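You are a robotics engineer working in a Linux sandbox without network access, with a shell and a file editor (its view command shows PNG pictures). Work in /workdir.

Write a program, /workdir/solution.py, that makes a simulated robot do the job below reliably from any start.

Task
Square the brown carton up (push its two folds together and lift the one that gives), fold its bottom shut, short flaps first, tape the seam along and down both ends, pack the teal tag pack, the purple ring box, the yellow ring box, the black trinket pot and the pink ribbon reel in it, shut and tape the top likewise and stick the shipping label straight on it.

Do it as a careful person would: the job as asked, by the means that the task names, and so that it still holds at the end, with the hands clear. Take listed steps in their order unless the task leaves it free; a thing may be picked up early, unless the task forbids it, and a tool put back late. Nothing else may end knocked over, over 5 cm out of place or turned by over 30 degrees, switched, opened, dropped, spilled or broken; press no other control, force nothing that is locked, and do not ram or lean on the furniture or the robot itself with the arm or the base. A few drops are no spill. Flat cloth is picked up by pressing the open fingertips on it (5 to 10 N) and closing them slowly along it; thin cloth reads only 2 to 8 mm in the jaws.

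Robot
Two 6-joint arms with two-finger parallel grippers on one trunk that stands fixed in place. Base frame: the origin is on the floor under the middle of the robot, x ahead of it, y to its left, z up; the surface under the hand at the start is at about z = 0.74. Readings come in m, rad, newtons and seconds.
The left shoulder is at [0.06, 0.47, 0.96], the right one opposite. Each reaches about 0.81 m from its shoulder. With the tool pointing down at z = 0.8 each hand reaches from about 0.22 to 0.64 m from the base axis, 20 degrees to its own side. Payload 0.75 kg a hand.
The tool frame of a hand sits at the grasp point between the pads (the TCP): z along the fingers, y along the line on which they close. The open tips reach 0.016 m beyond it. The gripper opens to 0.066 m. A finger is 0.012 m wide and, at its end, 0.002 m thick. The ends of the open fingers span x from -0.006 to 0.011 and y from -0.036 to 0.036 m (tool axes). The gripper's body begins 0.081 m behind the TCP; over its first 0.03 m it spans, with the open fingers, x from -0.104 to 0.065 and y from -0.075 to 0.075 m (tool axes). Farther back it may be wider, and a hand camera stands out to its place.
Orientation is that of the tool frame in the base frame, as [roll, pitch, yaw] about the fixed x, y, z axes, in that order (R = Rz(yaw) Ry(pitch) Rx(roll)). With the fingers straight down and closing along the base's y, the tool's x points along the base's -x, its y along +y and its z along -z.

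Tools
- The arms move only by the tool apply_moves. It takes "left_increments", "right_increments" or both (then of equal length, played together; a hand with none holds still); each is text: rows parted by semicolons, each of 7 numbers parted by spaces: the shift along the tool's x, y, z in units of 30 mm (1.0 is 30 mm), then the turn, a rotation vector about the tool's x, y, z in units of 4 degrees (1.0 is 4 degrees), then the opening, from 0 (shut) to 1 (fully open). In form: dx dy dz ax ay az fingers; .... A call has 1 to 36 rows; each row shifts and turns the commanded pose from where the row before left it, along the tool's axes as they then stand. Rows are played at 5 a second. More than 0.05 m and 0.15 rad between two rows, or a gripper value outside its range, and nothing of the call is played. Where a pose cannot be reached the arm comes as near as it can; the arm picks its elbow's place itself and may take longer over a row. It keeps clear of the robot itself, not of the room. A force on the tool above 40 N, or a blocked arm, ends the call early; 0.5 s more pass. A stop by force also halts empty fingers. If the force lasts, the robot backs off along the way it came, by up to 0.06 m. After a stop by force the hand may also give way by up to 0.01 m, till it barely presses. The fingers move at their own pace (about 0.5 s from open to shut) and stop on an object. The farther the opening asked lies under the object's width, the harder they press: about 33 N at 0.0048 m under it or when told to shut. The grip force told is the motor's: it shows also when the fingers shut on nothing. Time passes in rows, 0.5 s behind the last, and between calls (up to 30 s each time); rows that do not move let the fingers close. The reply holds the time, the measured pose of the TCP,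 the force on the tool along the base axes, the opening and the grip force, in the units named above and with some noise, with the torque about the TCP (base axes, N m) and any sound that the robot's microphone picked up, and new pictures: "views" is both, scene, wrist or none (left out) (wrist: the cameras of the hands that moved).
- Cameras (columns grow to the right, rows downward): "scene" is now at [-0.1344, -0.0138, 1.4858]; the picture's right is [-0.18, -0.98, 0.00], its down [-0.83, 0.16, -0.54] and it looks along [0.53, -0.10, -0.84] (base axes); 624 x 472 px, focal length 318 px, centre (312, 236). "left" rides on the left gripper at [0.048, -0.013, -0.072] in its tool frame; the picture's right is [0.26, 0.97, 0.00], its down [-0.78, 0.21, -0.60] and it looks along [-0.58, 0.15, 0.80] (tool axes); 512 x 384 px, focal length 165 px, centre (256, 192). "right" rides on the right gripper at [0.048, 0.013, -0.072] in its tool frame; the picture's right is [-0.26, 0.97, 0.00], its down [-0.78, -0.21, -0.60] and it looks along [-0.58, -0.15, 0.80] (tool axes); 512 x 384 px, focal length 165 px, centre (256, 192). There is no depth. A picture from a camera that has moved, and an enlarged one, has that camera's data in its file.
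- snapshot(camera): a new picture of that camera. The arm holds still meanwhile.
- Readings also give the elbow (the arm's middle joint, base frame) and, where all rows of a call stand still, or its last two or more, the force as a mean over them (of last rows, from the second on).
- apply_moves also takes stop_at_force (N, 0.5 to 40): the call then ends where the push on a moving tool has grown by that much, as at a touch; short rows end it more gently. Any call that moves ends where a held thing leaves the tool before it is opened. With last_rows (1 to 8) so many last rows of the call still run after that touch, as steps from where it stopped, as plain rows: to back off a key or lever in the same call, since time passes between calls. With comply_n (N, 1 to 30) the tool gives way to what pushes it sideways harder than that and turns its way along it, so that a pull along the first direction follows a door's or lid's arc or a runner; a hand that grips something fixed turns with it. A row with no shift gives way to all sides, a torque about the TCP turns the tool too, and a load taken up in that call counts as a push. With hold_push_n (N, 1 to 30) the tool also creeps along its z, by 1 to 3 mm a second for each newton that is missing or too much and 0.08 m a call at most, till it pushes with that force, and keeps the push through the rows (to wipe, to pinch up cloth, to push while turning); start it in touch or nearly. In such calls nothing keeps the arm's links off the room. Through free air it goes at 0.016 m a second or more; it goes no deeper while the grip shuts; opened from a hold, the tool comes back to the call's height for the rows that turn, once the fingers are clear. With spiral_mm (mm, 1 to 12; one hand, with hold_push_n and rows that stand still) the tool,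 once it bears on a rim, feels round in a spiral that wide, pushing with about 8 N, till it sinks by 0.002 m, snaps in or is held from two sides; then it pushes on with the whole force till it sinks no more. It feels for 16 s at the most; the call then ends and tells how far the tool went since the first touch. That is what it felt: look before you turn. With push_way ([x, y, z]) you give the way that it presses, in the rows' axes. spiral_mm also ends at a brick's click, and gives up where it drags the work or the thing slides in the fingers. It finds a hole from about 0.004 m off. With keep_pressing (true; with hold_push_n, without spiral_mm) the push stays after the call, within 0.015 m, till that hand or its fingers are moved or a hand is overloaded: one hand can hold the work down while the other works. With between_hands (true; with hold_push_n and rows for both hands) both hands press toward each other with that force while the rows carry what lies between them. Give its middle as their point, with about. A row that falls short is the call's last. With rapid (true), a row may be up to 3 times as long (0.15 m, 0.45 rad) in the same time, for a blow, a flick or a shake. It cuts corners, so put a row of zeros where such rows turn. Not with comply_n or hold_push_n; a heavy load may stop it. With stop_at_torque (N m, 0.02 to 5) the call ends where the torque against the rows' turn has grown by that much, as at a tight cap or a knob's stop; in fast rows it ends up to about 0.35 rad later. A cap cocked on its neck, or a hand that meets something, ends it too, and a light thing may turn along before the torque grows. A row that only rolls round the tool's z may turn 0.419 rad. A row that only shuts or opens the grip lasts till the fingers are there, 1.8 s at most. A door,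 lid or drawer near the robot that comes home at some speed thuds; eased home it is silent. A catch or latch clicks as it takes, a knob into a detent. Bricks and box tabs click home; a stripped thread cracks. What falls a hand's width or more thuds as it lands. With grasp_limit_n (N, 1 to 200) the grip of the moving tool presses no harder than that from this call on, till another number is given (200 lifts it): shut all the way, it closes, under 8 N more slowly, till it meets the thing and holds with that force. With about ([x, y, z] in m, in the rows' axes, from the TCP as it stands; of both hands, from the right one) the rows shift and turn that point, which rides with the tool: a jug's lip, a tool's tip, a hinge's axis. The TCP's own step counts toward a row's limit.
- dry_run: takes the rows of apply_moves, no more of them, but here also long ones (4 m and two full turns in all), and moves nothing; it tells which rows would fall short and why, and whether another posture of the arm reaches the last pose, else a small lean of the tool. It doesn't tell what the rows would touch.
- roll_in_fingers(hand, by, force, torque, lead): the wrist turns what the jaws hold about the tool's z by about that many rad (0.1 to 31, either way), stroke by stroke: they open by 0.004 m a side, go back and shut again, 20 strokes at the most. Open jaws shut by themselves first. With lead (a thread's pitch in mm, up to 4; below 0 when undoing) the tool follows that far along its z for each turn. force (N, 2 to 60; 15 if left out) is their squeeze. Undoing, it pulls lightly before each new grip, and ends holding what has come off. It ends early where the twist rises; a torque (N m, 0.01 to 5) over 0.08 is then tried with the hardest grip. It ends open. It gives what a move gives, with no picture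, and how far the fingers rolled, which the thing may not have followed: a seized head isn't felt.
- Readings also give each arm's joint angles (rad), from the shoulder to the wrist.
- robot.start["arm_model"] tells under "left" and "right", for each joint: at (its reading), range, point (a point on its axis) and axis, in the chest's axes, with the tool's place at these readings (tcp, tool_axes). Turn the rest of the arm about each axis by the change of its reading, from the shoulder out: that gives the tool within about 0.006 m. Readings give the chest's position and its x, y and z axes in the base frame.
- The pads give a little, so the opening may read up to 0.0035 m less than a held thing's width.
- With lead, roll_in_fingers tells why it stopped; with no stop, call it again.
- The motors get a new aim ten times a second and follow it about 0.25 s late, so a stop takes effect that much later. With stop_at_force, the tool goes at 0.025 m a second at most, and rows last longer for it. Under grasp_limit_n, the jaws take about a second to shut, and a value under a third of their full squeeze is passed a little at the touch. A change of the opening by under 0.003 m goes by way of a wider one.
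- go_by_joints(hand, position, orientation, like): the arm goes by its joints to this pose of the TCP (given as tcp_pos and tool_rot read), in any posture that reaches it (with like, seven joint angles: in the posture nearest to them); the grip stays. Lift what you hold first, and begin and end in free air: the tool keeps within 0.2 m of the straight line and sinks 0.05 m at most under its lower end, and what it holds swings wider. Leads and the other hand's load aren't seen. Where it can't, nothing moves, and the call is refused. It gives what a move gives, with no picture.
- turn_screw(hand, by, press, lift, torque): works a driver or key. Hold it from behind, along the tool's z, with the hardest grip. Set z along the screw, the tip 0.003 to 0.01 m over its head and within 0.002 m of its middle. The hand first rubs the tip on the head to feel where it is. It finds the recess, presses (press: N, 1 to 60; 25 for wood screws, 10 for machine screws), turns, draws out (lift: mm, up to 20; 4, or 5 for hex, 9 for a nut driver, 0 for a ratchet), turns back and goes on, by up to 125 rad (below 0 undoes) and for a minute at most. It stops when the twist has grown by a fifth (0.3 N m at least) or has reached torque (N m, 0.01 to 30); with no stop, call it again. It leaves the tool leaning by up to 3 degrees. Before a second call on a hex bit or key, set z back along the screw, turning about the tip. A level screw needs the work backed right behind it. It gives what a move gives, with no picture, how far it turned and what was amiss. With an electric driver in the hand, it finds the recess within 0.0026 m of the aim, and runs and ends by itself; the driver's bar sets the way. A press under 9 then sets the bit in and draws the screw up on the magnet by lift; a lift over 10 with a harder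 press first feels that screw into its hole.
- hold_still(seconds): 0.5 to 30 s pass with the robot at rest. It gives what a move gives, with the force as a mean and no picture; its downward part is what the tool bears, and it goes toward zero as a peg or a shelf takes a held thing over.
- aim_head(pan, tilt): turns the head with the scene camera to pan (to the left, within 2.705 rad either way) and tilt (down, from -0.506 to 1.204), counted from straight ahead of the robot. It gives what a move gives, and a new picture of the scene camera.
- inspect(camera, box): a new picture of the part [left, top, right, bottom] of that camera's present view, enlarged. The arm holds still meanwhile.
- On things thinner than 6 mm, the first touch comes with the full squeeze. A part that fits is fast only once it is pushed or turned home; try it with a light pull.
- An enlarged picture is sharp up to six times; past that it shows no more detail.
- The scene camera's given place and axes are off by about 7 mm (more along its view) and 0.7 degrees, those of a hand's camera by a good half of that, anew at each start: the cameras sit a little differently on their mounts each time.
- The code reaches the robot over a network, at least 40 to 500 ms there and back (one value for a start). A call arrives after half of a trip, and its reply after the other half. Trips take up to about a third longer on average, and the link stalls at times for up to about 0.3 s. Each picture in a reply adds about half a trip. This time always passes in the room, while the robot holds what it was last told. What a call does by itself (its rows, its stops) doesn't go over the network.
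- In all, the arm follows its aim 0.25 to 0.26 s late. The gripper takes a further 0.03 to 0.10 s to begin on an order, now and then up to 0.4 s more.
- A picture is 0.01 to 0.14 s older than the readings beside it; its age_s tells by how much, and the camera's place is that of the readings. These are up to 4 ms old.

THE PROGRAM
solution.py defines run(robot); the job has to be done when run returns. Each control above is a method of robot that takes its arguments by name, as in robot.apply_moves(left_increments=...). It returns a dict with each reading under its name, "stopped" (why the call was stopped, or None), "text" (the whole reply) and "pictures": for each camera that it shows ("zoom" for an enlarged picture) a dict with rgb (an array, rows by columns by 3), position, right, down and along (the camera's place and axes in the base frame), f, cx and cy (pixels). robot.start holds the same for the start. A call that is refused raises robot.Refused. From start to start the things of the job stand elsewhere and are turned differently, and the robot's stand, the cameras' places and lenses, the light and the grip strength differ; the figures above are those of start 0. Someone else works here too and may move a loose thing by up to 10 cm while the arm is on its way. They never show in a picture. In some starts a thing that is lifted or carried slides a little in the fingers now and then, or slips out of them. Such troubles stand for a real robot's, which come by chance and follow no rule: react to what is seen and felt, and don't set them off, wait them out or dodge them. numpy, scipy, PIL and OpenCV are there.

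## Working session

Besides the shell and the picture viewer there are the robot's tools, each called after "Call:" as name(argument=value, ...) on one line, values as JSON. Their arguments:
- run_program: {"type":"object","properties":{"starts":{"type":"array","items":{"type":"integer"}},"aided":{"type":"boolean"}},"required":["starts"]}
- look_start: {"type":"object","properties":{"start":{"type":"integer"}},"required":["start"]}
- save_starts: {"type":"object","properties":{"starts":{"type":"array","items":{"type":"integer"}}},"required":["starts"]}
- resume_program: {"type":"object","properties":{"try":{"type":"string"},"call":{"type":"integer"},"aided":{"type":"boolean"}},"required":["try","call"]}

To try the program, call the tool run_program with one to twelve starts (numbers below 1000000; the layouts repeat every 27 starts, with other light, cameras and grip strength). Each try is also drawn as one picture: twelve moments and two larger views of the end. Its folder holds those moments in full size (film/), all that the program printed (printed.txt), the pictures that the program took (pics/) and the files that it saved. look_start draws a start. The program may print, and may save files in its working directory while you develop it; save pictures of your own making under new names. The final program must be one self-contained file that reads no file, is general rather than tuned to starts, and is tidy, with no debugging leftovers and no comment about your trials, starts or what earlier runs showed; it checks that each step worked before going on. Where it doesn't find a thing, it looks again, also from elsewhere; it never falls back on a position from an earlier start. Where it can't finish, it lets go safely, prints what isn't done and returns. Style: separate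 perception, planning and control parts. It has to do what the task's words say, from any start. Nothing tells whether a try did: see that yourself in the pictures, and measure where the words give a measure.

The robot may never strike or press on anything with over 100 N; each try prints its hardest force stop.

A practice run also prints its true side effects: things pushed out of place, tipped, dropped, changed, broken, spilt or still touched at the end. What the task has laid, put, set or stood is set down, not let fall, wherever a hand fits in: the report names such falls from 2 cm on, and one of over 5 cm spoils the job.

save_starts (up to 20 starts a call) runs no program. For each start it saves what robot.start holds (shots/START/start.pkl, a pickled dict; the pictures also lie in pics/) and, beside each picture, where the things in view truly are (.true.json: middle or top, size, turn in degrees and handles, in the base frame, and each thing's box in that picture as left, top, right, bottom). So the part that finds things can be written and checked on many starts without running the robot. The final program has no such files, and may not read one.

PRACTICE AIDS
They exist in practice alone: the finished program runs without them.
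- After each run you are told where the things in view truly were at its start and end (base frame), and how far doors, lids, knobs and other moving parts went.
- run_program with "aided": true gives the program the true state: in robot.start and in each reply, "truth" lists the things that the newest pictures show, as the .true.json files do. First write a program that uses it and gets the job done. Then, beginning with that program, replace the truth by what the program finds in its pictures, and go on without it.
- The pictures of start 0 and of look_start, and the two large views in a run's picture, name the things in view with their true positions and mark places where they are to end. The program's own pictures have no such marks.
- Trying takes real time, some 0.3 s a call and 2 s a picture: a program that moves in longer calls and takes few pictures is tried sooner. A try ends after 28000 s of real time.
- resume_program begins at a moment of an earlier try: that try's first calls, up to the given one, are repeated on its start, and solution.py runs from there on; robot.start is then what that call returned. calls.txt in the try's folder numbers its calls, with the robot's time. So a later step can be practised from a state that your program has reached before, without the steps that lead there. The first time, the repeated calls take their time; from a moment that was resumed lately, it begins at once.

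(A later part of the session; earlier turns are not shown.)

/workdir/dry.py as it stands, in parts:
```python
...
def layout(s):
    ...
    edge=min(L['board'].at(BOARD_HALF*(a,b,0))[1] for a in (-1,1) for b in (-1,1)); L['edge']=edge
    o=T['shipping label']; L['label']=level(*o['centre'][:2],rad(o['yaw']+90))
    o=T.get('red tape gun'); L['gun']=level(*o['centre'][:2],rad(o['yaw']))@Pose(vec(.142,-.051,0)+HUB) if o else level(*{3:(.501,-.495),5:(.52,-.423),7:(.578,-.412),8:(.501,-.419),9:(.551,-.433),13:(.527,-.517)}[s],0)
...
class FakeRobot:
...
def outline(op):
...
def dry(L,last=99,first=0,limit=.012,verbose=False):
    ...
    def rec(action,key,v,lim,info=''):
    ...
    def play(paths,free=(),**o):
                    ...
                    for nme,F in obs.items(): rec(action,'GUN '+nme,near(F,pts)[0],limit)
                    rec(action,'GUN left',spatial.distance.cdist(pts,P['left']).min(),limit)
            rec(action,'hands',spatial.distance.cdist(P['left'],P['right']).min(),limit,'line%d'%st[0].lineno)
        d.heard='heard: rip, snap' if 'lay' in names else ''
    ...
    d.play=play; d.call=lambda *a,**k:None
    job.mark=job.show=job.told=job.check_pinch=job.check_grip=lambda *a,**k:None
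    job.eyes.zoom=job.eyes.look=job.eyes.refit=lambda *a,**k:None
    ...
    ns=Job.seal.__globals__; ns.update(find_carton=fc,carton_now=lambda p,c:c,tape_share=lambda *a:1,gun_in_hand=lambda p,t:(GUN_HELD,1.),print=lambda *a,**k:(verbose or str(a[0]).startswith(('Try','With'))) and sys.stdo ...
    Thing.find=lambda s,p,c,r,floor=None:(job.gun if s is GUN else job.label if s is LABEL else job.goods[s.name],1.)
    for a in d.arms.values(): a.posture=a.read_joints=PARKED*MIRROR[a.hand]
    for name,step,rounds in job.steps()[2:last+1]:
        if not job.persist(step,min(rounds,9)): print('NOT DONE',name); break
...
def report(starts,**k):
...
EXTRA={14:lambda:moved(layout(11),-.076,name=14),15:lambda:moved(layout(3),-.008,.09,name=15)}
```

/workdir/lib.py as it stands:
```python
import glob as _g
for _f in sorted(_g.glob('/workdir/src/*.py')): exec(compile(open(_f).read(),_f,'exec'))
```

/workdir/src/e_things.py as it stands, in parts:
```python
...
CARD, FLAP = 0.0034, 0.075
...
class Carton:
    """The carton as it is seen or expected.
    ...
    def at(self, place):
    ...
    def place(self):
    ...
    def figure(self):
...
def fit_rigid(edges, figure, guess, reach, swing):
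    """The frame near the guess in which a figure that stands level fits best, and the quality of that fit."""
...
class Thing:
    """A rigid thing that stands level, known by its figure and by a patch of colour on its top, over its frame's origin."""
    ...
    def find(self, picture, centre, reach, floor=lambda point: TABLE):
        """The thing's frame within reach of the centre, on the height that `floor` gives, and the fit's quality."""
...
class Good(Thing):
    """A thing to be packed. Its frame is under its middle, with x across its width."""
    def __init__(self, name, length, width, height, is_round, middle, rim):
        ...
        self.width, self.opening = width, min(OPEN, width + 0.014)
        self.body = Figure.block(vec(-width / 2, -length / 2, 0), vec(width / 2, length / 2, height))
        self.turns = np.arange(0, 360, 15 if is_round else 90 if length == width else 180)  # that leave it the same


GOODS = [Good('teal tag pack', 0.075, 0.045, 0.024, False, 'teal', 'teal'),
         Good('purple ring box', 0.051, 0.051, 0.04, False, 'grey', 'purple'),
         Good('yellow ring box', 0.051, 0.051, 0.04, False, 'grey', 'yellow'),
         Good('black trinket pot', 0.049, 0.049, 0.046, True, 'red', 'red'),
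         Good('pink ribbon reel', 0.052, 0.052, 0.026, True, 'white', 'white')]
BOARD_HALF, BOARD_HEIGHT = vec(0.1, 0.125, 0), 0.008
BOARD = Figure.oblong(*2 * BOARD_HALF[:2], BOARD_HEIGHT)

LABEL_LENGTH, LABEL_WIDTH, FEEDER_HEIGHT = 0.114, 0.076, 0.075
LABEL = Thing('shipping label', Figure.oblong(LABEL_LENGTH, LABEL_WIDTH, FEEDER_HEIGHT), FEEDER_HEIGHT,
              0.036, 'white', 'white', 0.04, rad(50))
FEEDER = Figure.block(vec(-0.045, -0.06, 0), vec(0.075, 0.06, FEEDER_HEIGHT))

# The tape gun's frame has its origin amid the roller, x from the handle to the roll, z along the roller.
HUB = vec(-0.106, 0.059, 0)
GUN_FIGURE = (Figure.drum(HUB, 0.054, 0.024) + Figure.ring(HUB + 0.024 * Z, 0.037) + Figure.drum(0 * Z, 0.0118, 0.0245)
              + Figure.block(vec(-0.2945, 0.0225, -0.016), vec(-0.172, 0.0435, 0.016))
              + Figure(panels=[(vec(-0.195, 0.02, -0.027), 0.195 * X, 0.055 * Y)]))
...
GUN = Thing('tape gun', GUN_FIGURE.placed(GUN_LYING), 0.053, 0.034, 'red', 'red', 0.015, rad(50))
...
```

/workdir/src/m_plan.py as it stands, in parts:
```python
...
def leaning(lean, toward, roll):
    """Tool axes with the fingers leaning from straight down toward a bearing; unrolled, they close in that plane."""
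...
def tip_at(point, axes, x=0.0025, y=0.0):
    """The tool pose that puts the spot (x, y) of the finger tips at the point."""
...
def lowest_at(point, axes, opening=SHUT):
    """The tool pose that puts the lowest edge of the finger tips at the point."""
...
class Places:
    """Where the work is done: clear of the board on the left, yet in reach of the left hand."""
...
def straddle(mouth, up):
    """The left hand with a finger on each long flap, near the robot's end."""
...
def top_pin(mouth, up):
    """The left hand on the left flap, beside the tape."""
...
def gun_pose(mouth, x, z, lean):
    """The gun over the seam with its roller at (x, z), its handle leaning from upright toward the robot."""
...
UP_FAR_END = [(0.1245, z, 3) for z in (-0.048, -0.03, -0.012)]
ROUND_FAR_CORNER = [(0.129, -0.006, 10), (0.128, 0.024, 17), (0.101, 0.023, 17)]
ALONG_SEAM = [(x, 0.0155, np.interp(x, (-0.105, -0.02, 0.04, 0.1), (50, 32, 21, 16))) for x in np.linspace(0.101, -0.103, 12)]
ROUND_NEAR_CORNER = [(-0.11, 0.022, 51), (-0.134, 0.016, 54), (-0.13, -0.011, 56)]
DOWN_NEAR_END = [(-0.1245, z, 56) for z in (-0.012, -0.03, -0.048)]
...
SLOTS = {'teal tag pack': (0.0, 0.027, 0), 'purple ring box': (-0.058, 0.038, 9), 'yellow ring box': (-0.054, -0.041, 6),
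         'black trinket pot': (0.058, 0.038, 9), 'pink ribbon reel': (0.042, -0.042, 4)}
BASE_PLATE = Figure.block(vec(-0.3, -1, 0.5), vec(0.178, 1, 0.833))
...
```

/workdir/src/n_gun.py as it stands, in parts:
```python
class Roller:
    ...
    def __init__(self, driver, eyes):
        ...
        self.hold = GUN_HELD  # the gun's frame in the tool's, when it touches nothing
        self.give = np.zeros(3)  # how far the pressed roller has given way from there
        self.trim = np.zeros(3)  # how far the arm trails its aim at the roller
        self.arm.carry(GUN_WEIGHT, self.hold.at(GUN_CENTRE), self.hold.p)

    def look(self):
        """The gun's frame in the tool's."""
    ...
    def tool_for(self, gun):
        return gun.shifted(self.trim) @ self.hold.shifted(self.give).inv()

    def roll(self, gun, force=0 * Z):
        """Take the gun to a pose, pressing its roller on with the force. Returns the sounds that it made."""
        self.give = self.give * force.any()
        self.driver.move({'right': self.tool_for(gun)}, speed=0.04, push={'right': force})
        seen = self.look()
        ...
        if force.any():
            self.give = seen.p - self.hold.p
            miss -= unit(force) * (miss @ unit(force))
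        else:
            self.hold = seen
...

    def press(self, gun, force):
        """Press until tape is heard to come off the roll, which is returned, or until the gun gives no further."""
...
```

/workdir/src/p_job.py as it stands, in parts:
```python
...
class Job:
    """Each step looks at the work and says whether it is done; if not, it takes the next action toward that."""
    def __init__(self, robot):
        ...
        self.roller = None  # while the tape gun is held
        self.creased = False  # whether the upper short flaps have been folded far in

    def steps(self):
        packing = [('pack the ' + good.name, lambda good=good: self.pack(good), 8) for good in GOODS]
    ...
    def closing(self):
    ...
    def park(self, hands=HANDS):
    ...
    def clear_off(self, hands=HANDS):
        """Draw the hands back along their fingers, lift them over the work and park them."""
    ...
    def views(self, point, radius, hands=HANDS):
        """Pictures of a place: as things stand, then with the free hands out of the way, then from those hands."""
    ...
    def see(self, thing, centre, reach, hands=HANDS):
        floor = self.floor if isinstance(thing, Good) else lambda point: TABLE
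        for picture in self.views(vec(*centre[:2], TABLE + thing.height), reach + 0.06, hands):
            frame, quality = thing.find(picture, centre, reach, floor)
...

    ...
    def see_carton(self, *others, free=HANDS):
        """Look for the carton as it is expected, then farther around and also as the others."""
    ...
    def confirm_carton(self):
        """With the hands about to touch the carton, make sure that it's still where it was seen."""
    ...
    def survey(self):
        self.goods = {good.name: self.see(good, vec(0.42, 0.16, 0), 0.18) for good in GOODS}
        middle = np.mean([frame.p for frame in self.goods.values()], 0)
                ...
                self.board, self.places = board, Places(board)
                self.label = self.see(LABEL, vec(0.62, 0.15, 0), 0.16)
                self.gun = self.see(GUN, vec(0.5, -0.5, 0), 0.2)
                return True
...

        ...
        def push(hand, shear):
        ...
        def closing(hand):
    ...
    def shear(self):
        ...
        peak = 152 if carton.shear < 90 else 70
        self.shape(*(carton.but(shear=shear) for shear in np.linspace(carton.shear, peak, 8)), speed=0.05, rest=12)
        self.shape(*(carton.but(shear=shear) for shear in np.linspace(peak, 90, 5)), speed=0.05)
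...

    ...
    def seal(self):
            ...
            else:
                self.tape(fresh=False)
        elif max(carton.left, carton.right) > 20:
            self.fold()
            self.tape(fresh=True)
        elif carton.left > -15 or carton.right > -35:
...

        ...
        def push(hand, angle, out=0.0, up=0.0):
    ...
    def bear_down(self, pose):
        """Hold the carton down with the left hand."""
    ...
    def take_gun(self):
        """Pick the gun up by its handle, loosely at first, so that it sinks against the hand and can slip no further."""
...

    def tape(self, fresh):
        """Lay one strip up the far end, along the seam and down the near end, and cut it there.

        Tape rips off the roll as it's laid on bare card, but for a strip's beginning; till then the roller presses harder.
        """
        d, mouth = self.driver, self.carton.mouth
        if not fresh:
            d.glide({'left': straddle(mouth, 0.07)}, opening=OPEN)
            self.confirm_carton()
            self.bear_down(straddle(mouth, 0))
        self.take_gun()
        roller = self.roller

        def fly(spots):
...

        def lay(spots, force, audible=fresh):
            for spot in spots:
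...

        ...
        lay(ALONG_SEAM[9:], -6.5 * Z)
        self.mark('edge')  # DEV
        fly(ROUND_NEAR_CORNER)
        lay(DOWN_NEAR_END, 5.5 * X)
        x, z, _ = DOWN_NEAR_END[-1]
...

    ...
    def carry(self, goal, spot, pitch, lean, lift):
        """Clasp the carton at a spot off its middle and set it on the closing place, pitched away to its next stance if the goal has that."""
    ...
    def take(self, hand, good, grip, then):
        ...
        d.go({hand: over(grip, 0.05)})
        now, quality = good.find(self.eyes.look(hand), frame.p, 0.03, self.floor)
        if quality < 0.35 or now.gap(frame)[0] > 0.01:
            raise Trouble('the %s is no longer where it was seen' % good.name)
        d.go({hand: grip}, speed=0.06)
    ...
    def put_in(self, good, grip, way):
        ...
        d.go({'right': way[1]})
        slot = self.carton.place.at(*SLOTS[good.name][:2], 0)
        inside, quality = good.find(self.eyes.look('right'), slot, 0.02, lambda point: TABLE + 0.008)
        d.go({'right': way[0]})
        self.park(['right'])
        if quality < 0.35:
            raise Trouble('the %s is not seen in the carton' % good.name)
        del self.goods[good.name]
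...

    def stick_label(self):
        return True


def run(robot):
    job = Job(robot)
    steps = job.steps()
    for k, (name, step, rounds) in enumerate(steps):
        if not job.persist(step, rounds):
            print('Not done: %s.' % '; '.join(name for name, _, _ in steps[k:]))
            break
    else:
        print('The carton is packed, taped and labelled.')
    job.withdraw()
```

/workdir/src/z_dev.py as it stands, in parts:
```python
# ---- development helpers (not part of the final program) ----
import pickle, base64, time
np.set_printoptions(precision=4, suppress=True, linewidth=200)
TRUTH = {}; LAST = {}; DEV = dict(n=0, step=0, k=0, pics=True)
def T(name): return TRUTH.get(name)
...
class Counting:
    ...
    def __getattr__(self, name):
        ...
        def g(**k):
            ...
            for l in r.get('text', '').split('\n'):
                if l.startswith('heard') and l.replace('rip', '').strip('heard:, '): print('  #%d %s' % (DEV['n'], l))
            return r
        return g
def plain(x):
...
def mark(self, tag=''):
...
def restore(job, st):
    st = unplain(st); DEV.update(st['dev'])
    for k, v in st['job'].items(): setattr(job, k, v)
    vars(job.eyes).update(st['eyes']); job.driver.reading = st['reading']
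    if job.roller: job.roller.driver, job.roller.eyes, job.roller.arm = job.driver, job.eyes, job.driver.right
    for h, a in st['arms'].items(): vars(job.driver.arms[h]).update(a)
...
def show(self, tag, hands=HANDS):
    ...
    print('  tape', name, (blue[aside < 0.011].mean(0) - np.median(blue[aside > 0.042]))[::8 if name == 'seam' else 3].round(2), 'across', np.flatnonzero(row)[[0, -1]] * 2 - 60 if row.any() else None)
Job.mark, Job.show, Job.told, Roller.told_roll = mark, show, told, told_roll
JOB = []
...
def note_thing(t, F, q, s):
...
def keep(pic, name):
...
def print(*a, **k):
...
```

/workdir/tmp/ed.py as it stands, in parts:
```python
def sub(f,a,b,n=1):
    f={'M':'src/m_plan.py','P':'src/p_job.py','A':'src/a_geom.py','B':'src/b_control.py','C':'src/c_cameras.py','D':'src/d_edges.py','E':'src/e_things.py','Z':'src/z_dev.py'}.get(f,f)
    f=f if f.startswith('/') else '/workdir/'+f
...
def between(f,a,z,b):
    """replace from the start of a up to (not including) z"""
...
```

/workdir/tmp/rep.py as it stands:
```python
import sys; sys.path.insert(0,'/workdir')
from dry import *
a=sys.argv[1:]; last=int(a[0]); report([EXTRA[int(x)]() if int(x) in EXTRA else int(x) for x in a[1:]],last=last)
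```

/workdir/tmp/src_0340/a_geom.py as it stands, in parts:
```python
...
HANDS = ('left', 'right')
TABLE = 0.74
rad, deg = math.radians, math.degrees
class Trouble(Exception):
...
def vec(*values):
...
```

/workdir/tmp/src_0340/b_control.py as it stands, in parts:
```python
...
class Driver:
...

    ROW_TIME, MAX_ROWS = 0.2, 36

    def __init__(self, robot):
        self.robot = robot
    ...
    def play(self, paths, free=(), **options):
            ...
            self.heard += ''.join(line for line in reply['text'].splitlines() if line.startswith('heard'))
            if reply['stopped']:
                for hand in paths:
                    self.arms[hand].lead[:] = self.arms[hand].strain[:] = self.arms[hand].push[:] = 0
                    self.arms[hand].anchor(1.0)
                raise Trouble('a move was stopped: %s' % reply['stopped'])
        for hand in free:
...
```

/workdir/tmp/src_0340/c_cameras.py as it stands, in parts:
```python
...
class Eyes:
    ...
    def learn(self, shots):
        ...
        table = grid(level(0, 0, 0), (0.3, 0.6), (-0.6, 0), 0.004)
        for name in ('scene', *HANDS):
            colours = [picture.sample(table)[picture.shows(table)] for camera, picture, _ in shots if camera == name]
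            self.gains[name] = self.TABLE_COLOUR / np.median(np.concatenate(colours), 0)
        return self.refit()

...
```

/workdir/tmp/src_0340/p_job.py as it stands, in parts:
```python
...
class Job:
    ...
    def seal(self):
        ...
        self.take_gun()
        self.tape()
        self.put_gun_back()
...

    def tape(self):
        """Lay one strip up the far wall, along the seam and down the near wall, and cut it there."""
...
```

View /workdir/tmp/m.png

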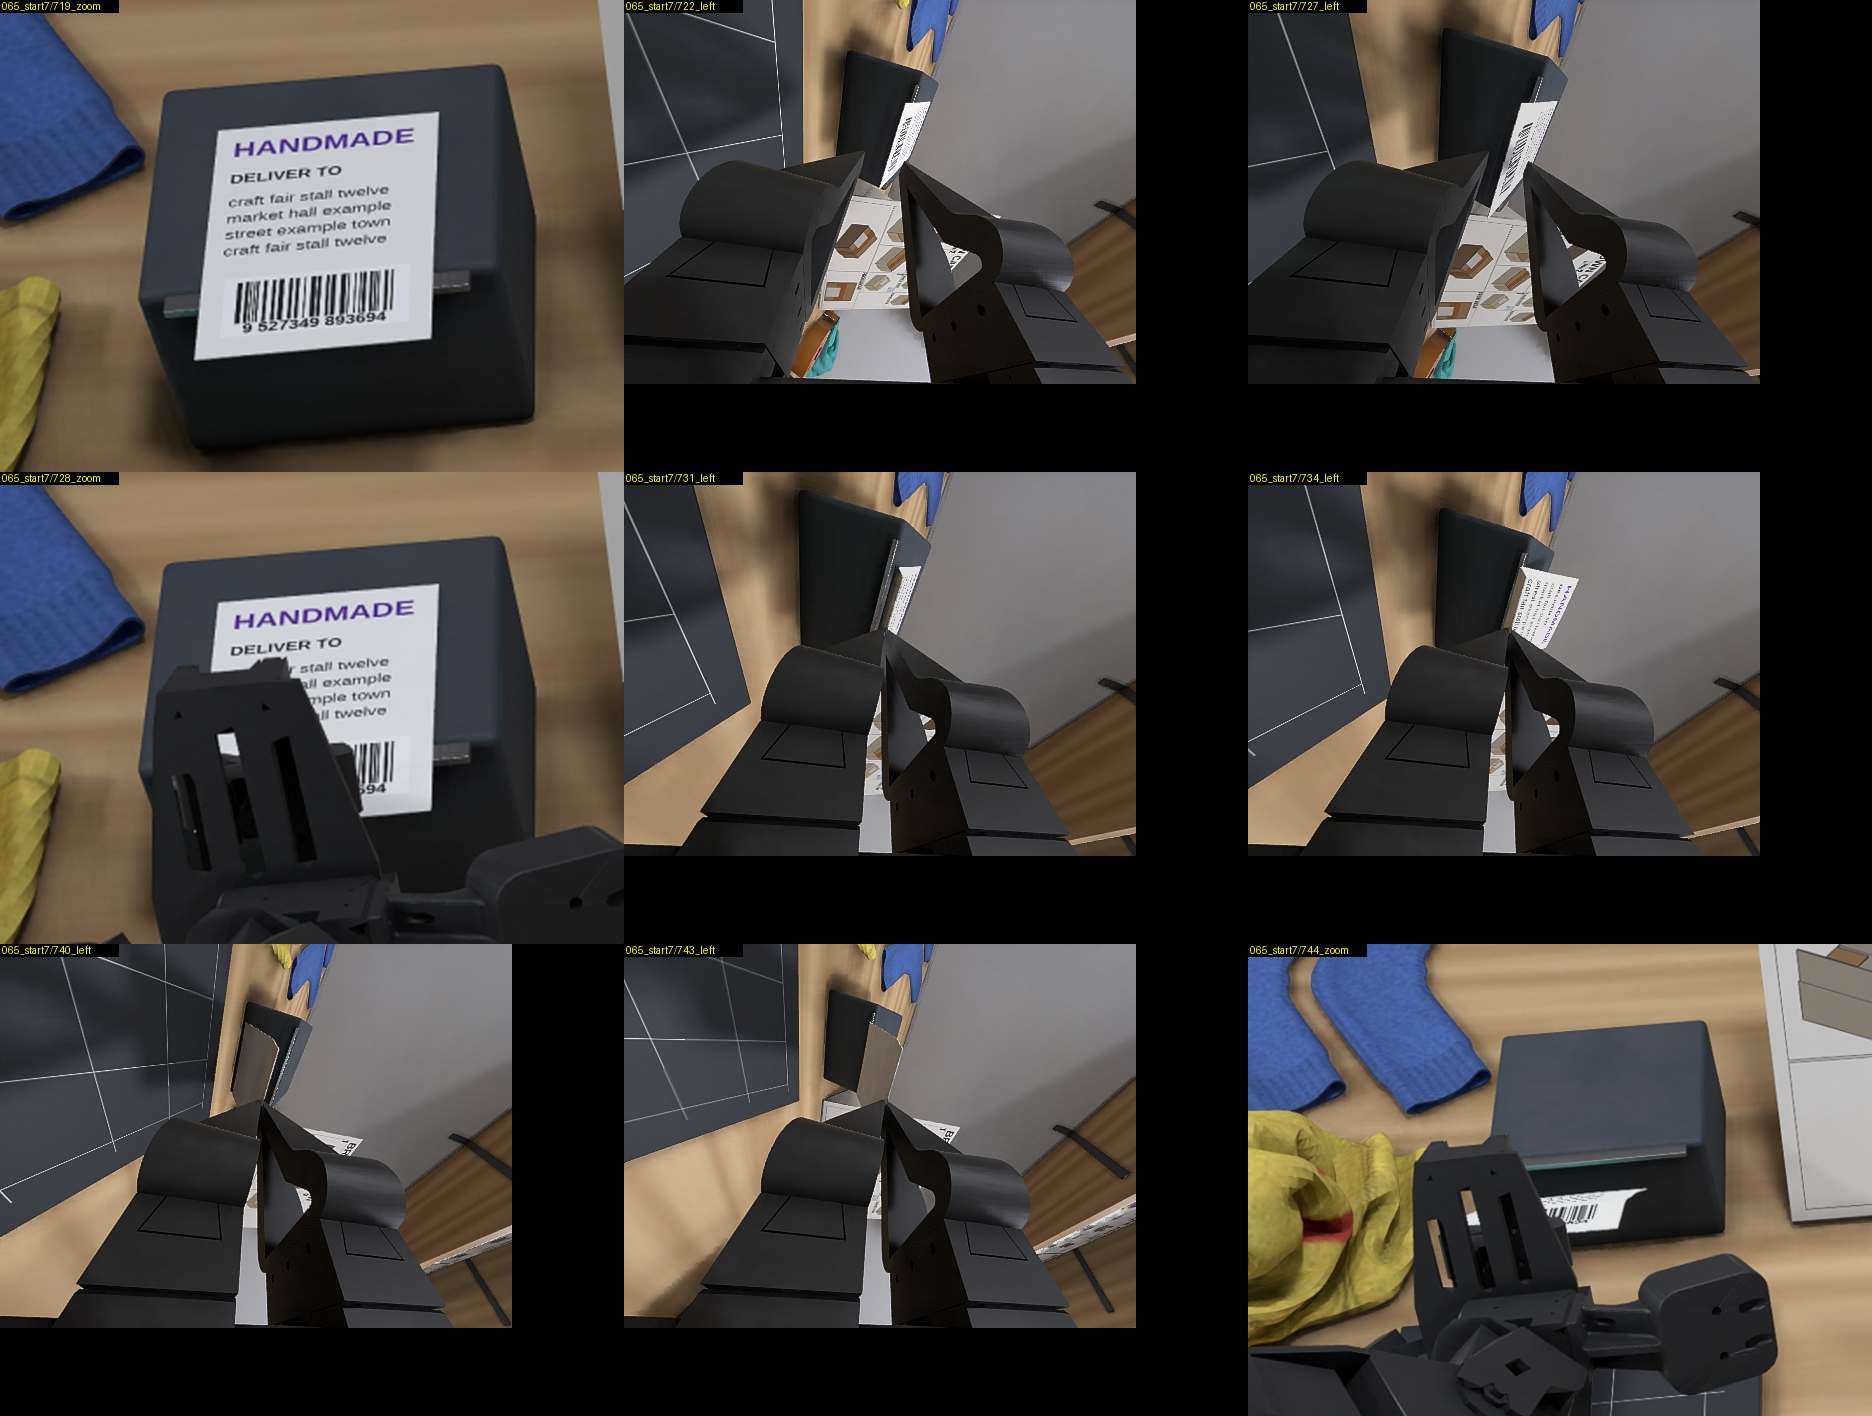

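```bash
cd /workdir; cp -r src tmp/src_0430; python3 - <<'E'
import sys; sys.path.insert(0,'tmp'); from ed import *
# --- 4: early ends
sub('B',"""            if reply['stopped']:
                for hand in paths:""","""            astray = any(self.arms[hand].lag > self.ASTRAY for hand in paths)
            if astray: print('  ASTRAY', rows, {h: (self.arms[h].posture.round(2), self.arms[h].joints.round(2)) for h in paths}, texts, reply['text'])  # DEV
            if reply['stopped'] or astray:
                for hand in paths:""")
sub('B',"raise Trouble('a move was stopped: %s' % reply['stopped'])","raise Trouble('a move ended early: %s' % (reply['stopped'] or 'the arm did not follow'))")
sub('B',"    ROW_TIME, MAX_ROWS = 0.2, 36\n","    ROW_TIME, MAX_ROWS = 0.2, 36\n    ASTRAY = 0.07  # m; no contact holds a hand that far from its aim\n")
sub('Z',"""                if l.startswith('heard') and l.replace('rip', '').strip('heard:, '): print('  #%d %s' % (DEV['n'], l))""",
"""                if l.startswith('heard') and l.replace('rip', '').strip('heard:, '): print('  #%d %s' % (DEV['n'], l))
                key = re.sub(r'[-\\d.]+', '', l)[:28]
                if key not in KEYS: KEYS.add(key); print('  TEXT #%d %s' % (DEV['n'], l[:300]))""")
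sub('Z',"import pickle, base64, time\n","import pickle, base64, time, re\nKEYS = set()\n")
# --- 2: roller depth
sub('src/n_gun.py',"""        self.trim = np.zeros(3)  # how far the arm trails its aim at the roller
""","""        self.trim = np.zeros(3)  # how far the arm trails its aim at the roller
        self.depth = np.zeros(3)  # how far the face that it presses on lies from where it's expected
""")
sub('src/n_gun.py',"gun.shifted(self.trim) @","gun.shifted(self.trim + self.depth) @")
sub('src/n_gun.py',"        self.give = self.give * force.any()\n","        self.give, self.depth = self.give * force.any(), self.depth * force.any()\n")
sub('src/n_gun.py',"""            self.give = seen.p - self.hold.p
            miss -= unit(force) * (miss @ unit(force))
""","""            way = unit(force)
            self.give = seen.p - self.hold.p
            self.depth = way * np.clip((self.arm.pose.at(seen.p) - gun.p) @ way, -0.008, 0.008)
            miss -= way * (miss @ way)
""")
sub('src/n_gun.py',"        self.give = np.zeros(3)\n        self.driver.go","        self.give, self.depth = np.zeros((2, 3))\n        self.driver.go")
sub('M',"for x in np.linspace(0.101, -0.103, 12)]","\n              for x in (0.102, 0.064, 0.026, -0.012, -0.05, -0.076, -0.1)]")
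sub('M',"(50, 32, 21, 16))) \n","(50, 32, 21, 16)))\n")
between('P',"        def lay(spots, force, audible=fresh):","        self.mark('edge')","""        def lay(spots, force, boosts=(1, 1.15, 1.3)):
            for spot in spots:
                any(roller.press(gun_pose(mouth, *spot), boost * mouth.R @ force) for boost in boosts)

        beyond = gun_pose(mouth, 0.145, 0.025, 20)
        d.go({'right': [roller.tool_for(gun) for gun in (beyond.shifted(vec(0, -0.1, 0.01)), beyond, gun_pose(mouth, 0.14, -0.02, 12))]})
        fly([(0.138, -0.044, 5), (0.128, *UP_FAR_END[0][1:])])
        lay(UP_FAR_END[:1], -5.5 * X, [1])
        lay(UP_FAR_END[1:], -6 * X)
        mouth = mouth.shifted(roller.depth)
        fly(ROUND_FAR_CORNER)
        lay(ALONG_SEAM[:2], -6.5 * Z)
        d.go({'left': [straddle(mouth, 0.05), straddle(mouth, 0.07).shifted(vec(-0.03, 0.12, 0))]})
        self.park(['left'])
        lay(ALONG_SEAM[2:5], -6.5 * Z)
        d.glide({'left': [top_pin(mouth, 0.12).shifted(0.15 * Y), top_pin(mouth, 0.07).shifted(0.05 * Y)]})
        d.go({'left': top_pin(mouth, 0.02)})
        self.bear_down(top_pin(mouth, 0))
        lay(ALONG_SEAM[5:], -6.5 * Z)
""")
sub('P',"Tape rips off the roll as it's laid on bare card, but for a strip's beginning; till then the roller presses harder.",
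        "Tape is heard to rip off the roll as it's laid, but for a strip's beginning; where it isn't, the roller presses harder.")
sub('P',"    def tape(self, fresh):","    def tape(self):")
sub('P',"""        if not fresh:
            d.glide({'left': straddle(mouth, 0.07)}, opening=OPEN)
            self.confirm_carton()
            self.bear_down(straddle(mouth, 0))
        self.take_gun()""","        self.take_gun()")
sub('P',"""                self.tape(fresh=False)
""","""                self.driver.glide({'left': straddle(carton.mouth, 0.07)}, opening=OPEN)
                self.confirm_carton()
                self.bear_down(straddle(carton.mouth, 0))
                self.tape()
""")
sub('P',"self.tape(fresh=True)","self.tape()",n=2)
sub('P',"        lay(DOWN_NEAR_END, 5.5 * X)","        lay(DOWN_NEAR_END, 6 * X)")
# --- 5: shear
sub('P',"for shear in np.linspace(carton.shear, peak, 8)), speed=0.05, rest=12)","for shear in np.linspace(carton.shear, peak, 8)), speed=0.05, rest=24)")
# --- 3: goods
sub('C',"""            colours = [picture.sample(table)[picture.shows(table)] for camera, picture, _ in shots if camera == name]
            self.gains[name] = self.TABLE_COLOUR / np.median(np.concatenate(colours), 0)
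""","")
sub('C',"""        for name in ('scene', *HANDS):
""","""        for name in ('scene', *HANDS):
            colours = np.concatenate([picture.sample(table)[picture.shows(table)] for camera, picture, _ in shots if camera == name])
            self.gains[name] = self.TABLE_COLOUR / np.median(colours[colours[:, 0] > 1.2 * colours[:, 2]], 0)
""")
sub('E',"""        self.body = Figure.block(vec(-width / 2, -length / 2, 0), vec(width / 2, length / 2, height))
""","""        self.body = (Figure.drum(height / 2 * Z, width / 2, height / 2) if is_round else
                     Figure.block(vec(-width / 2, -length / 2, 0), vec(width / 2, length / 2, height)))
""")
sub('E',"""  # that leave it the same

""","""  # that leave it the same

    def is_at(self, picture, frame, reach):
        \"\"\"Whether a near view shows the good's body within reach of the frame.\"\"\"
        found, quality = fit_rigid(Edges(picture), self.body, frame, reach, rad(10))
        keep(picture, 'g%04d' % DEV['n']) if DEV['pics'] else 0; note_thing(self, found, quality, 0); print('   off', (frame.local(found.p) * 1000).round())  # DEV
        return quality > 0.3 and found.gap(frame)[0] < reach

""")
sub('P',"""        now, quality = good.find(self.eyes.look(hand), frame.p, 0.03, self.floor)
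        if quality < 0.35 or now.gap(frame)[0] > 0.01:
""","""        if not good.is_at(self.eyes.look(hand), frame, 0.01):
""")
sub('P',"""        slot = self.carton.place.at(*SLOTS[good.name][:2], 0)
        inside, quality = good.find(self.eyes.look('right'), slot, 0.02, lambda point: TABLE + 0.008)
""","""        inside = good.is_at(self.eyes.look('right'), self.carton.place @ Pose((*SLOTS[good.name][:2], 0.008)), 0.02)
""")
sub('P',"""        if quality < 0.35:
            raise Trouble('the %s is not seen in the carton' % good.name)""","""        if not inside and print('  NOT INSIDE'):
            raise Trouble('the %s is not seen in the carton' % good.name)""")
# --- label
between('E',"LABEL_LENGTH, LABEL_WIDTH, FEEDER_HEIGHT =","\n# The tape gun's frame","""LABEL_LENGTH, LABEL_WIDTH, FEEDER_HEIGHT = 0.114, 0.076, 0.075
LABEL = Thing('shipping label', Figure.oblong(LABEL_LENGTH, LABEL_WIDTH, 0), 0, 0.036, 'white', 'white', 0.04, rad(50))
FEEDER = Figure.block(vec(-0.045, -0.06, -FEEDER_HEIGHT), vec(0.075, 0.06, 0))  # from the label on it
""")
sub('P',"""        floor = self.floor if isinstance(thing, Good) else lambda point: TABLE
        for picture in self.views(vec(*centre[:2], TABLE + thing.height), reach + 0.06, hands):""",
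"""        floor = self.floor if isinstance(thing, Good) else lambda point: centre[2]
        for picture in self.views(centre + thing.height * Z, reach + 0.06, hands):""")
sub('P',"vec(0.42, 0.16, 0), 0.18)","vec(0.42, 0.16, TABLE), 0.18)")
sub('P',"vec(0.62, 0.15, 0), 0.16)","vec(0.62, 0.15, TABLE + FEEDER_HEIGHT), 0.16)")
sub('P',"vec(0.5, -0.5, 0), 0.2)","vec(0.5, -0.5, TABLE), 0.2)")
open('src/m_plan.py','a').write('''# ---- The label. Its frame is amid its face, with x along it; it bends at each third of its length. ----

LABEL_SPOT = Pose((0, 0.028, CARD))  # from the mouth
LABEL_BITE, LABEL_TILT = 0.013, 18


def label_nip(label, back=0.0, up=0.0):
    """The left hand's fingers over and under the label's near edge."""
    return label @ tip_at(vec(LABEL_BITE - LABEL_LENGTH / 2 - back, 0, up), leaning(90 - LABEL_TILT, 0, 0), x=0.001)


def label_held(label, droop, up=0.0):
    """The left hand holding the label so that its far edge is in place and its free part slopes down to that."""
    free, held = 2 * LABEL_LENGTH / 3, LABEL_LENGTH / 3 - LABEL_BITE
    return label_nip(label, free * (cos(droop) - 1) + held * (cos(LABEL_TILT) - 1), free * sin(droop) + held * sin(LABEL_TILT) + up)


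def label_press(label, x, up=0.0):
    """The right hand's finger tips side by side across the label."""
    return label @ lowest_at(vec(x, 0, up), leaning(12, 0, 90))


''')
between('P',"    def stick_label(self):","\n\ndef run(robot)",'''    def stick_label(self):
        carton = self.see_carton()
        goal = carton.mouth @ LABEL_SPOT
        label, quality = LABEL.find(self.eyes.zoom(goal.p, 0.15), goal.p, 0.05, lambda point: goal.p[2])
        if quality > 0.4 and self.rubbed:
            askew = abs(deg(wrap(label.yaw - goal.yaw, math.pi)))
            print('The label lies %.0f degrees askew, %.0f mm from its spot.' % (askew, 1000 * label.gap(goal)[0]))
            return askew < 8
        if quality > 0.4:
            self.rub_label(Pose(label.p, goal.R))
        elif not carton.is_at(self.closing, 0.04, 15):
            self.carry(carton, 0 * Z, -10, 60, 0.02)
        else:
            self.take_label()
            self.lay_label()
        return False

    def take_label(self):
        """Pinch the end that stands out from the feeder and draw the label off."""
        d = self.driver
        label = self.label = self.see(LABEL, self.label.p, 0.12)
        d.glide({'left': [label_nip(label, 0.06, 0.12), label_nip(label, 0.06, 0.05)]}, opening=0.024)
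        d.go({'left': label_nip(label, 0.05, 0.01)})
        now, quality = LABEL.find(self.eyes.zoom(label.p, 0.1), label.p, 0.02, lambda point: label.p[2])
        if quality < 0.3 or now.gap(label)[0] > 0.012:
            raise Trouble('the label is no longer where it was seen')
        d.go({'left': label_nip(label, 0.025)}, speed=0.06)
        d.go({'left': label_nip(label)}, speed=0.04)
        self.show('at label', ['left'])  # DEV
        d.move({'left': [(label_nip(label, 0, 0.002), 0.01), (label_held(label, 0), SHUT)]}, speed=0.03, rest=3)
        self.show('pinched', ['left']); print('  ', T('shipping label'))  # DEV
        d.go({'left': [label_nip(label, 0.03, 0.012), label_nip(label, 0.11, 0.05), label_nip(label, 0.12, 0.1)]}, speed=0.05)
        if LABEL.find(self.eyes.zoom(label.p, 0.1), label.p, 0.02, lambda point: label.p[2])[1] > 0.5:
            raise Trouble('the label is still on the feeder')

    def lay_label(self):
        """Lay the label down from its far edge on, and draw the fingers from under it while the other hand holds it."""
        d, goal = self.driver, self.carton.mouth @ LABEL_SPOT
        d.go({'left': label_held(goal, 36, 0.05)})
        d.glide({'right': label_press(goal, 0.05, 0.13).shifted(-0.06 * Y)}, opening=0.04)
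        self.confirm_carton()
        self.snap('hanging')  # DEV
        d.go({'left': label_held(goal, 36, 0.012)}, speed=0.06)
        d.move({'left': [label_held(goal, droop) for droop in (36, 27, 18, 9, 2)]}, speed=0.03, rest=1)
        self.snap('laid')  # DEV
        d.go({'right': label_press(goal, 0.035, 0.02)})
        d.move({'right': label_press(goal, 0.035)}, speed=0.04)
        d.move({'right': label_press(goal, 0.035)}, push={'right': -8 * Z}, rest=2)
        d.move({'left': (label_held(goal, 2, 0.006), 0.014)}, speed=0.02, rest=2)
        self.snap('opened')  # DEV
        d.go({'left': [label_held(goal, 2, 0.006).shifted(goal.R @ vec(-back, 0, up)) for back, up in ((0.02, 0), (0.04, 0.02), (0.04, 0.06))]}, speed=0.04)
        self.snap('withdrawn')  # DEV
        self.clear_off(['left'])
        self.rub_label(goal)

    def rub_label(self, label):
        d = self.driver
        if not d.right.push.any():
            d.glide({'right': [label_press(label, 0.046, up) for up in (0.12, 0.05)]})
        for opening in (0.02, 0.054):
            d.go({'right': [d.right.aim.shifted(0.015 * Z), (label_press(label, 0.046, 0.015), opening)]}, rest=1)
            d.move({'right': label_press(label, 0.046)}, speed=0.04)
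            d.move({'right': [label_press(label, x) for x in (0.046, 0.046, -0.05)]}, push={'right': -8 * Z}, speed=0.03, rest=1)
            self.snap('rubbed')  # DEV
        self.rubbed = True
        self.clear_off()
''')
sub('P',"        self.creased = False  # whether the upper short flaps have been folded far in\n","        self.creased = False  # whether the upper short flaps have been folded far in\n        self.rubbed = False  # whether the label has been rubbed down\n")
sub('Z',"Job.mark, Job.show,","""def snap(self, tag):
    if not DEV['pics']: return
    self.show(tag)
    for cam in HANDS: keep(self.eyes.look(cam), 'l%04d_%s' % (DEV['n'], cam))
    keep(self.eyes.zoom(self.carton.mouth.p, 0.13), 'l%04d_scene' % DEV['n']); print('  ', T('shipping label'), 'L', self.driver.left.pose.p)
    pickle.dump(plain({h: a.pose for h, a in self.driver.arms.items()}), open('l%04d.pkl' % DEV['n'], 'wb'))
Job.snap = snap
Job.mark, Job.show,""")
sub('Z',"    for k, v in st['job'].items(): setattr(job, k, v)\n","    for k, v in st['job'].items(): setattr(job, k, v)\n    if job.label is not None and job.label.p[2] < 0.8: job.label = job.label.shifted(FEEDER_HEIGHT * Z)\n")
# harness
sub('dry.py',"L['label']=level(*o['centre'][:2],rad(o['yaw']+90))","L['label']=level(*o['centre'][:2],rad(o['yaw']+90),.815)")
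sub('dry.py',"""                    rec(action,'GUN left',spatial.distance.cdist(pts,P['left']).min(),limit)
""","""            if job.roller is not None:
                G=GUN_FIGURE.placed(d.right.aim@job.roller.hold); pts=G.points(G.stations(.015))
                rec(action,'GUN left',spatial.distance.cdist(pts,P['left']).min(),2*limit,'line%d'%st[0].lineno)
""")
sub('dry.py',"job.mark=job.show=","job.snap=job.mark=job.show=")
sub('dry.py',"""    Thing.find=lambda s,p,c,r,floor=None:(job.gun if s is GUN else job.label if s is LABEL else job.goods[s.name],1.)
""","""    def tf(s,p,c,r,floor=None):
        if s is not LABEL: return (job.gun if s is GUN else job.goods[s.name]),1.
        if np.linalg.norm(c-job.label.p)<.02: return job.label,float(d.left.opening>0)
        return job.carton.mouth@LABEL_SPOT,float(job.rubbed)
    Thing.find=tf; Good.is_at=lambda *a:True
""")
E
grep -n "ALONG_SEAM" -A1 src/m_plan.py; time python3 tmp/rep.py 12 7 2 2>&1 | tail -70
```

```text
201:ALONG_SEAM = [(x, 0.0155, np.interp(x, (-0.105, -0.02, 0.04, 0.1), (50, 32, 21, 16)))
202-              for x in (0.102, 0.064, 0.026, -0.012, -0.05, -0.076, -0.1)]
7 edge 0.112 t 1265
2 edge 0.024 t 1314
bend_flap:lyin r plate 0.009 rail line232 starts [7, 2]
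shear/splay:upen l q4 0.182  starts [7, 2]
crease_short_flaps:upen hands 0.008 line407 starts [7, 2]
tape/take_gun:upen r q4 0.040  starts [2, 7]
tape/put_gun_back:upen r q4 0.040  starts [2, 7]
crease_short_flaps:upri hands 0.008 line407 starts [7, 2]
tape/take_gun:upri r q4 0.040  starts [2, 7]
tape/put_gun_back:upri GUN plate 0.012  starts [7, 2]
tape/put_gun_back:upri r q4 0.040  starts [2, 7]
stick_label/take_label:upri l feeder 0.001 finger line743 starts [7, 2]
stick_label/lay_label:upri hands 0.001 line762 starts [2, 7]
stick_label/lay_label:upri l plate 0.000 rail line764 starts [2, 7]
stick_label/lay_label/clear_off:upri hands 0.003 line59 starts [7, 2]
drag:lyin CARTON card 0.010  starts [2]
real	1m49.054s
user	1m47.905s
sys	0m1.220s
```

```bash
cd /workdir; python3 - <<'E'
import sys; sys.path.insert(0,'tmp'); from ed import *
between('M',"LABEL_BITE, LABEL_TILT =","def label_press",'''LABEL_BITE = 0.013


def label_nip(label, back=0.0, up=0.0, tilt=20):
    """The left hand's fingers over and under the label's near edge."""
    return label @ tip_at(vec(LABEL_BITE - LABEL_LENGTH / 2 - back, 0, up), leaning(90 - tilt, 0, 0), x=0.001)


def label_held(label, droop, tilt=20, up=0.0):
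    """The left hand holding the label so that its far edge is in place and its free part slopes down to that."""
    free, held = 2 * LABEL_LENGTH / 3, LABEL_LENGTH / 3 - LABEL_BITE
    return label_nip(label, free * (cos(droop) - 1) + held * (cos(tilt) - 1), free * sin(droop) + held * sin(tilt) + up, tilt)


''')
sub('M',"leaning(12, 0, 90))","leaning(12, 0, -90))")
sub('P',"label_held(goal, 36, 0.05)","label_held(goal, 36, up=0.05)")
sub('P',"label_held(goal, 36, 0.012)","label_held(goal, 36, up=0.012)")
sub('P',"[label_held(goal, droop) for droop in (36, 27, 18, 9, 2)]","[label_held(goal, droop, 37 - droop / 2) for droop in (34, 26, 18, 10, 2)]")
sub('P',"d.move({'left': (label_held(goal, 2, 0.006), 0.014)}, speed=0.02, rest=2)","""opened = d.left.aim.shifted(0.006 * d.left.aim.R[:, 1])
        d.move({'left': (opened, 0.012)}, speed=0.02, rest=2)""")
sub('P',"[label_held(goal, 2, 0.006).shifted(goal.R @ vec(-back, 0, up)) for back, up in ((0.02, 0), (0.04, 0.02), (0.04, 0.06))]",
        "[opened.shifted(goal.R @ vec(-back, 0, up)) for back, up in ((0.024, 0.002), (0.04, 0.025), (0.05, 0.06))]")
sub('dry.py',"    for name,step,rounds in job.steps()[2:last+1]:","""    if first>=6: job.carton=Carton('upright',0,0,0,90,-55,-30,-55,-35).at(job.places.packing)
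    if first>=11: job.goods={}
    if first>=12: job.carton=Carton('upright',0,0,0,90,90,90,90,90).at(job.places.closing['upright'])
    for name,step,rounds in job.steps()[max(2,first):last+1]:""")
open('tmp/rep.py','w').write("""import sys; sys.path.insert(0,'/workdir')
from dry import *
a=sys.argv[1:]; first,last=map(int,a[0].split('-')) if '-' in a[0] else (0,int(a[0])); report([EXTRA[int(x)]() if int(x) in EXTRA else int(x) for x in a[1:]],last=last,first=first)
""")
E
time python3 tmp/rep.py 12-12 0 1 2 3 4 5 6 7 8 9 10 11 12 13 14 2>&1 | tail -70
```

```text
0 edge 0.012 t 82
Trying again, as the left hand cannot reach [0.564 0.071 0.827] pointing [ 0.87  0.35 -0.34].
Trying again, as the left hand cannot reach [0.564 0.071 0.827] pointing [ 0.87  0.35 -0.34].
Trying again, as the left hand cannot reach [0.564 0.071 0.827] pointing [ 0.87  0.35 -0.34].
Trying again, as the left hand cannot reach [0.564 0.071 0.827] pointing [ 0.87  0.35 -0.34].
NOT DONE stick the label on
1 edge 0.058 t 87
2 edge 0.024 t 81
3 edge -0.005 t 82
4 edge 0.108 t 81
5 edge 0.112 t 82
6 edge 0.062 t 82
7 edge 0.112 t 82
8 edge 0.109 t 82
9 edge 0.112 t 82
10 edge 0.036 t 82
Trying again, as the left hand cannot reach [0.53  0.037 0.824] pointing [ 0.89  0.29 -0.34].
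Trying again, as the left hand cannot reach [0.53  0.037 0.824] pointing [ 0.89  0.29 -0.34].
Trying again, as the left hand cannot reach [0.53  0.037 0.824] pointing [ 0.89  0.29 -0.34].
Trying again, as the left hand cannot reach [0.53  0.037 0.824] pointing [ 0.89  0.29 -0.34].
NOT DONE stick the label on
11 edge 0.063 t 89
12 edge 0.012 t 82
13 edge 0.012 t 82
Trying again, as the left hand cannot reach [ 0.505 -0.048  0.87 ] pointing [ 0.89  0.29 -0.34].
Trying again, as the left hand cannot reach [ 0.505 -0.048  0.87 ] pointing [ 0.89  0.29 -0.34].
Trying again, as the left hand cannot reach [ 0.505 -0.048  0.87 ] pointing [ 0.89  0.29 -0.34].
Trying again, as the left hand cannot reach [ 0.505 -0.048  0.87 ] pointing [ 0.89  0.29 -0.34].
NOT DONE stick the label on
14 edge -0.013 t 21
stick_label/take_label:upri l feeder 0.001 finger line743 starts [4, 8, 7, 2, 5, 3, 12, 9, 0, 6, 10, 13]
stick_label/take_label:upri l joint 0.007 [-56.  67.  48.  76.  71. -20.] starts [1, 11]
withdraw:upri l joint 0.007 [-56.  67.  48.  76.  71. -20.] starts [1, 11]
withdraw/clear_off:upri l joint 0.068 [-58.  63.  53.  76.  71. -20.] starts [1]
withdraw/clear_off:upri l carton 0.000 rail line59 starts [11, 1]
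stick_label/take_label:upri l carton 0.002 rail line735 starts [11]
real	0m33.968s
user	0m34.012s
sys	0m0.140s
```

```bash
cd /workdir; python3 - <<'E'
import sys; sys.path.insert(0,'/workdir')
from dry import *
def nipp(label,back,up,tilt,slant):
    A=leaning(90-tilt,0,0); A=turn(A[:,1],-rad(slant))@A
    return label@tip_at(vec(.013-.057-back,0,up),A,x=.001)
for s in list(range(14))+[14]:
    L=layout(s) if s<14 else EXTRA[s](); lb=L['label']; P=Places(L['board']); c=Carton('upright',0,0,0,90,90,90,90,90).at(P.closing['upright']); g=c.mouth@LABEL_SPOT
    out=[]
    for sl in (0,15,25,35,45):
        ps=[nipp(lb,b,u,20,sl) for b,u in ((.05,.12),(.05,.01),(0,0),(.03,.012),(.08,.06))]
        e=max([ARMS['left'].ease(q,ps) for q in ARMS['left'].postures(ps[0])],default=-1)
        O=outline(.024); pts=np.concatenate([p.at(O) for p in ps]); 
        out.append('%5.2f/%2d'%(e,min(99,1000*c.figure.distance(pts))))
    print(s,lb.p.round(3),round(deg(lb.yaw)),*out)
for sl in (0,15,25,35,45):
    ps=[nipp(g,b,u,t,sl) for b,u,t in ((-.01,.1,20),(-.01,.05,20),(-.005,.017,36),(.02,.023,36),(.04,.05,36))]
    e=max([ARMS['left'].ease(q,ps) for q in ARMS['left'].postures(ps[0])],default=-1); O=outline(.012)
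    print(sl,round(e,2),[round(BASE_PLATE.distance(p.at(O))*1000) for p in ps],[round(c.figure.distance(p.at(O))*1000) for p in ps],ps[2].R[:,2].round(2))
E
```

```text
0 [0.627 0.111 0.815] 6  0.23/ 0  0.30/28  0.30/50  0.30/75  0.30/99
1 [0.657 0.11  0.815] 22 -0.09/ 6  0.13/13  0.20/14  0.25/24  0.26/40
2 [0.59  0.075 0.815] 0  0.27/ 0  0.30/12  0.30/36  0.30/63  0.30/91
3 [0.584 0.111 0.815] -6  0.30/31  0.30/67  0.30/93  0.30/99  0.30/99
4 [0.644 0.182 0.815] 21  0.18/19  0.30/43  0.30/63  0.30/85  0.30/99
5 [0.597 0.226 0.815] -7  0.30/99  0.30/99  0.30/99  0.30/99  0.30/99
6 [0.663 0.187 0.815] -6  0.30/99  0.30/99  0.30/99  0.30/99  0.30/99
7 [0.66  0.194 0.815] 1  0.30/93  0.30/99  0.30/99  0.30/99  0.30/99
8 [0.59  0.169 0.815] -1  0.30/73  0.30/99  0.30/99  0.30/99  0.30/99
9 [0.637 0.219 0.815] -4  0.30/99  0.30/99  0.30/99  0.30/99  0.30/99
10 [0.57  0.075 0.815] -27  0.30/59  0.30/99  0.30/99  0.30/99  0.30/99
11 [0.618 0.066 0.815] 18 -0.06/ 0  0.15/ 1  0.22/ 6  0.26/12  0.27/24
12 [0.607 0.096 0.815] -16  0.30/45  0.30/83  0.30/99  0.30/99  0.30/99
13 [0.618 0.087 0.815] 0  0.25/ 0  0.30/22  0.30/48  0.30/75  0.30/99
14 [ 0.618 -0.01   0.815] 18 -1.00/ 0 -0.15/ 0  0.02/ 0  0.10/ 0  0.14/ 0
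0 0.18 [82, 44, 40, 30, 46] [72, 37, 11, 17, 44] [ 0.81  0.   -0.59]
15 0.3 [81, 42, 40, 30, 42] [64, 28, 10, 16, 43] [ 0.78 -0.26 -0.57]
25 0.3 [82, 44, 40, 30, 40] [59, 22, 9, 15, 42] [ 0.73 -0.42 -0.53]
35 0.3 [83, 48, 42, 30, 40] [57, 19, 9, 15, 42] [ 0.66 -0.57 -0.48]
45 0.3 [85, 55, 46, 30, 40] [55, 19, 8, 14, 41] [ 0.57 -0.71 -0.42]
```

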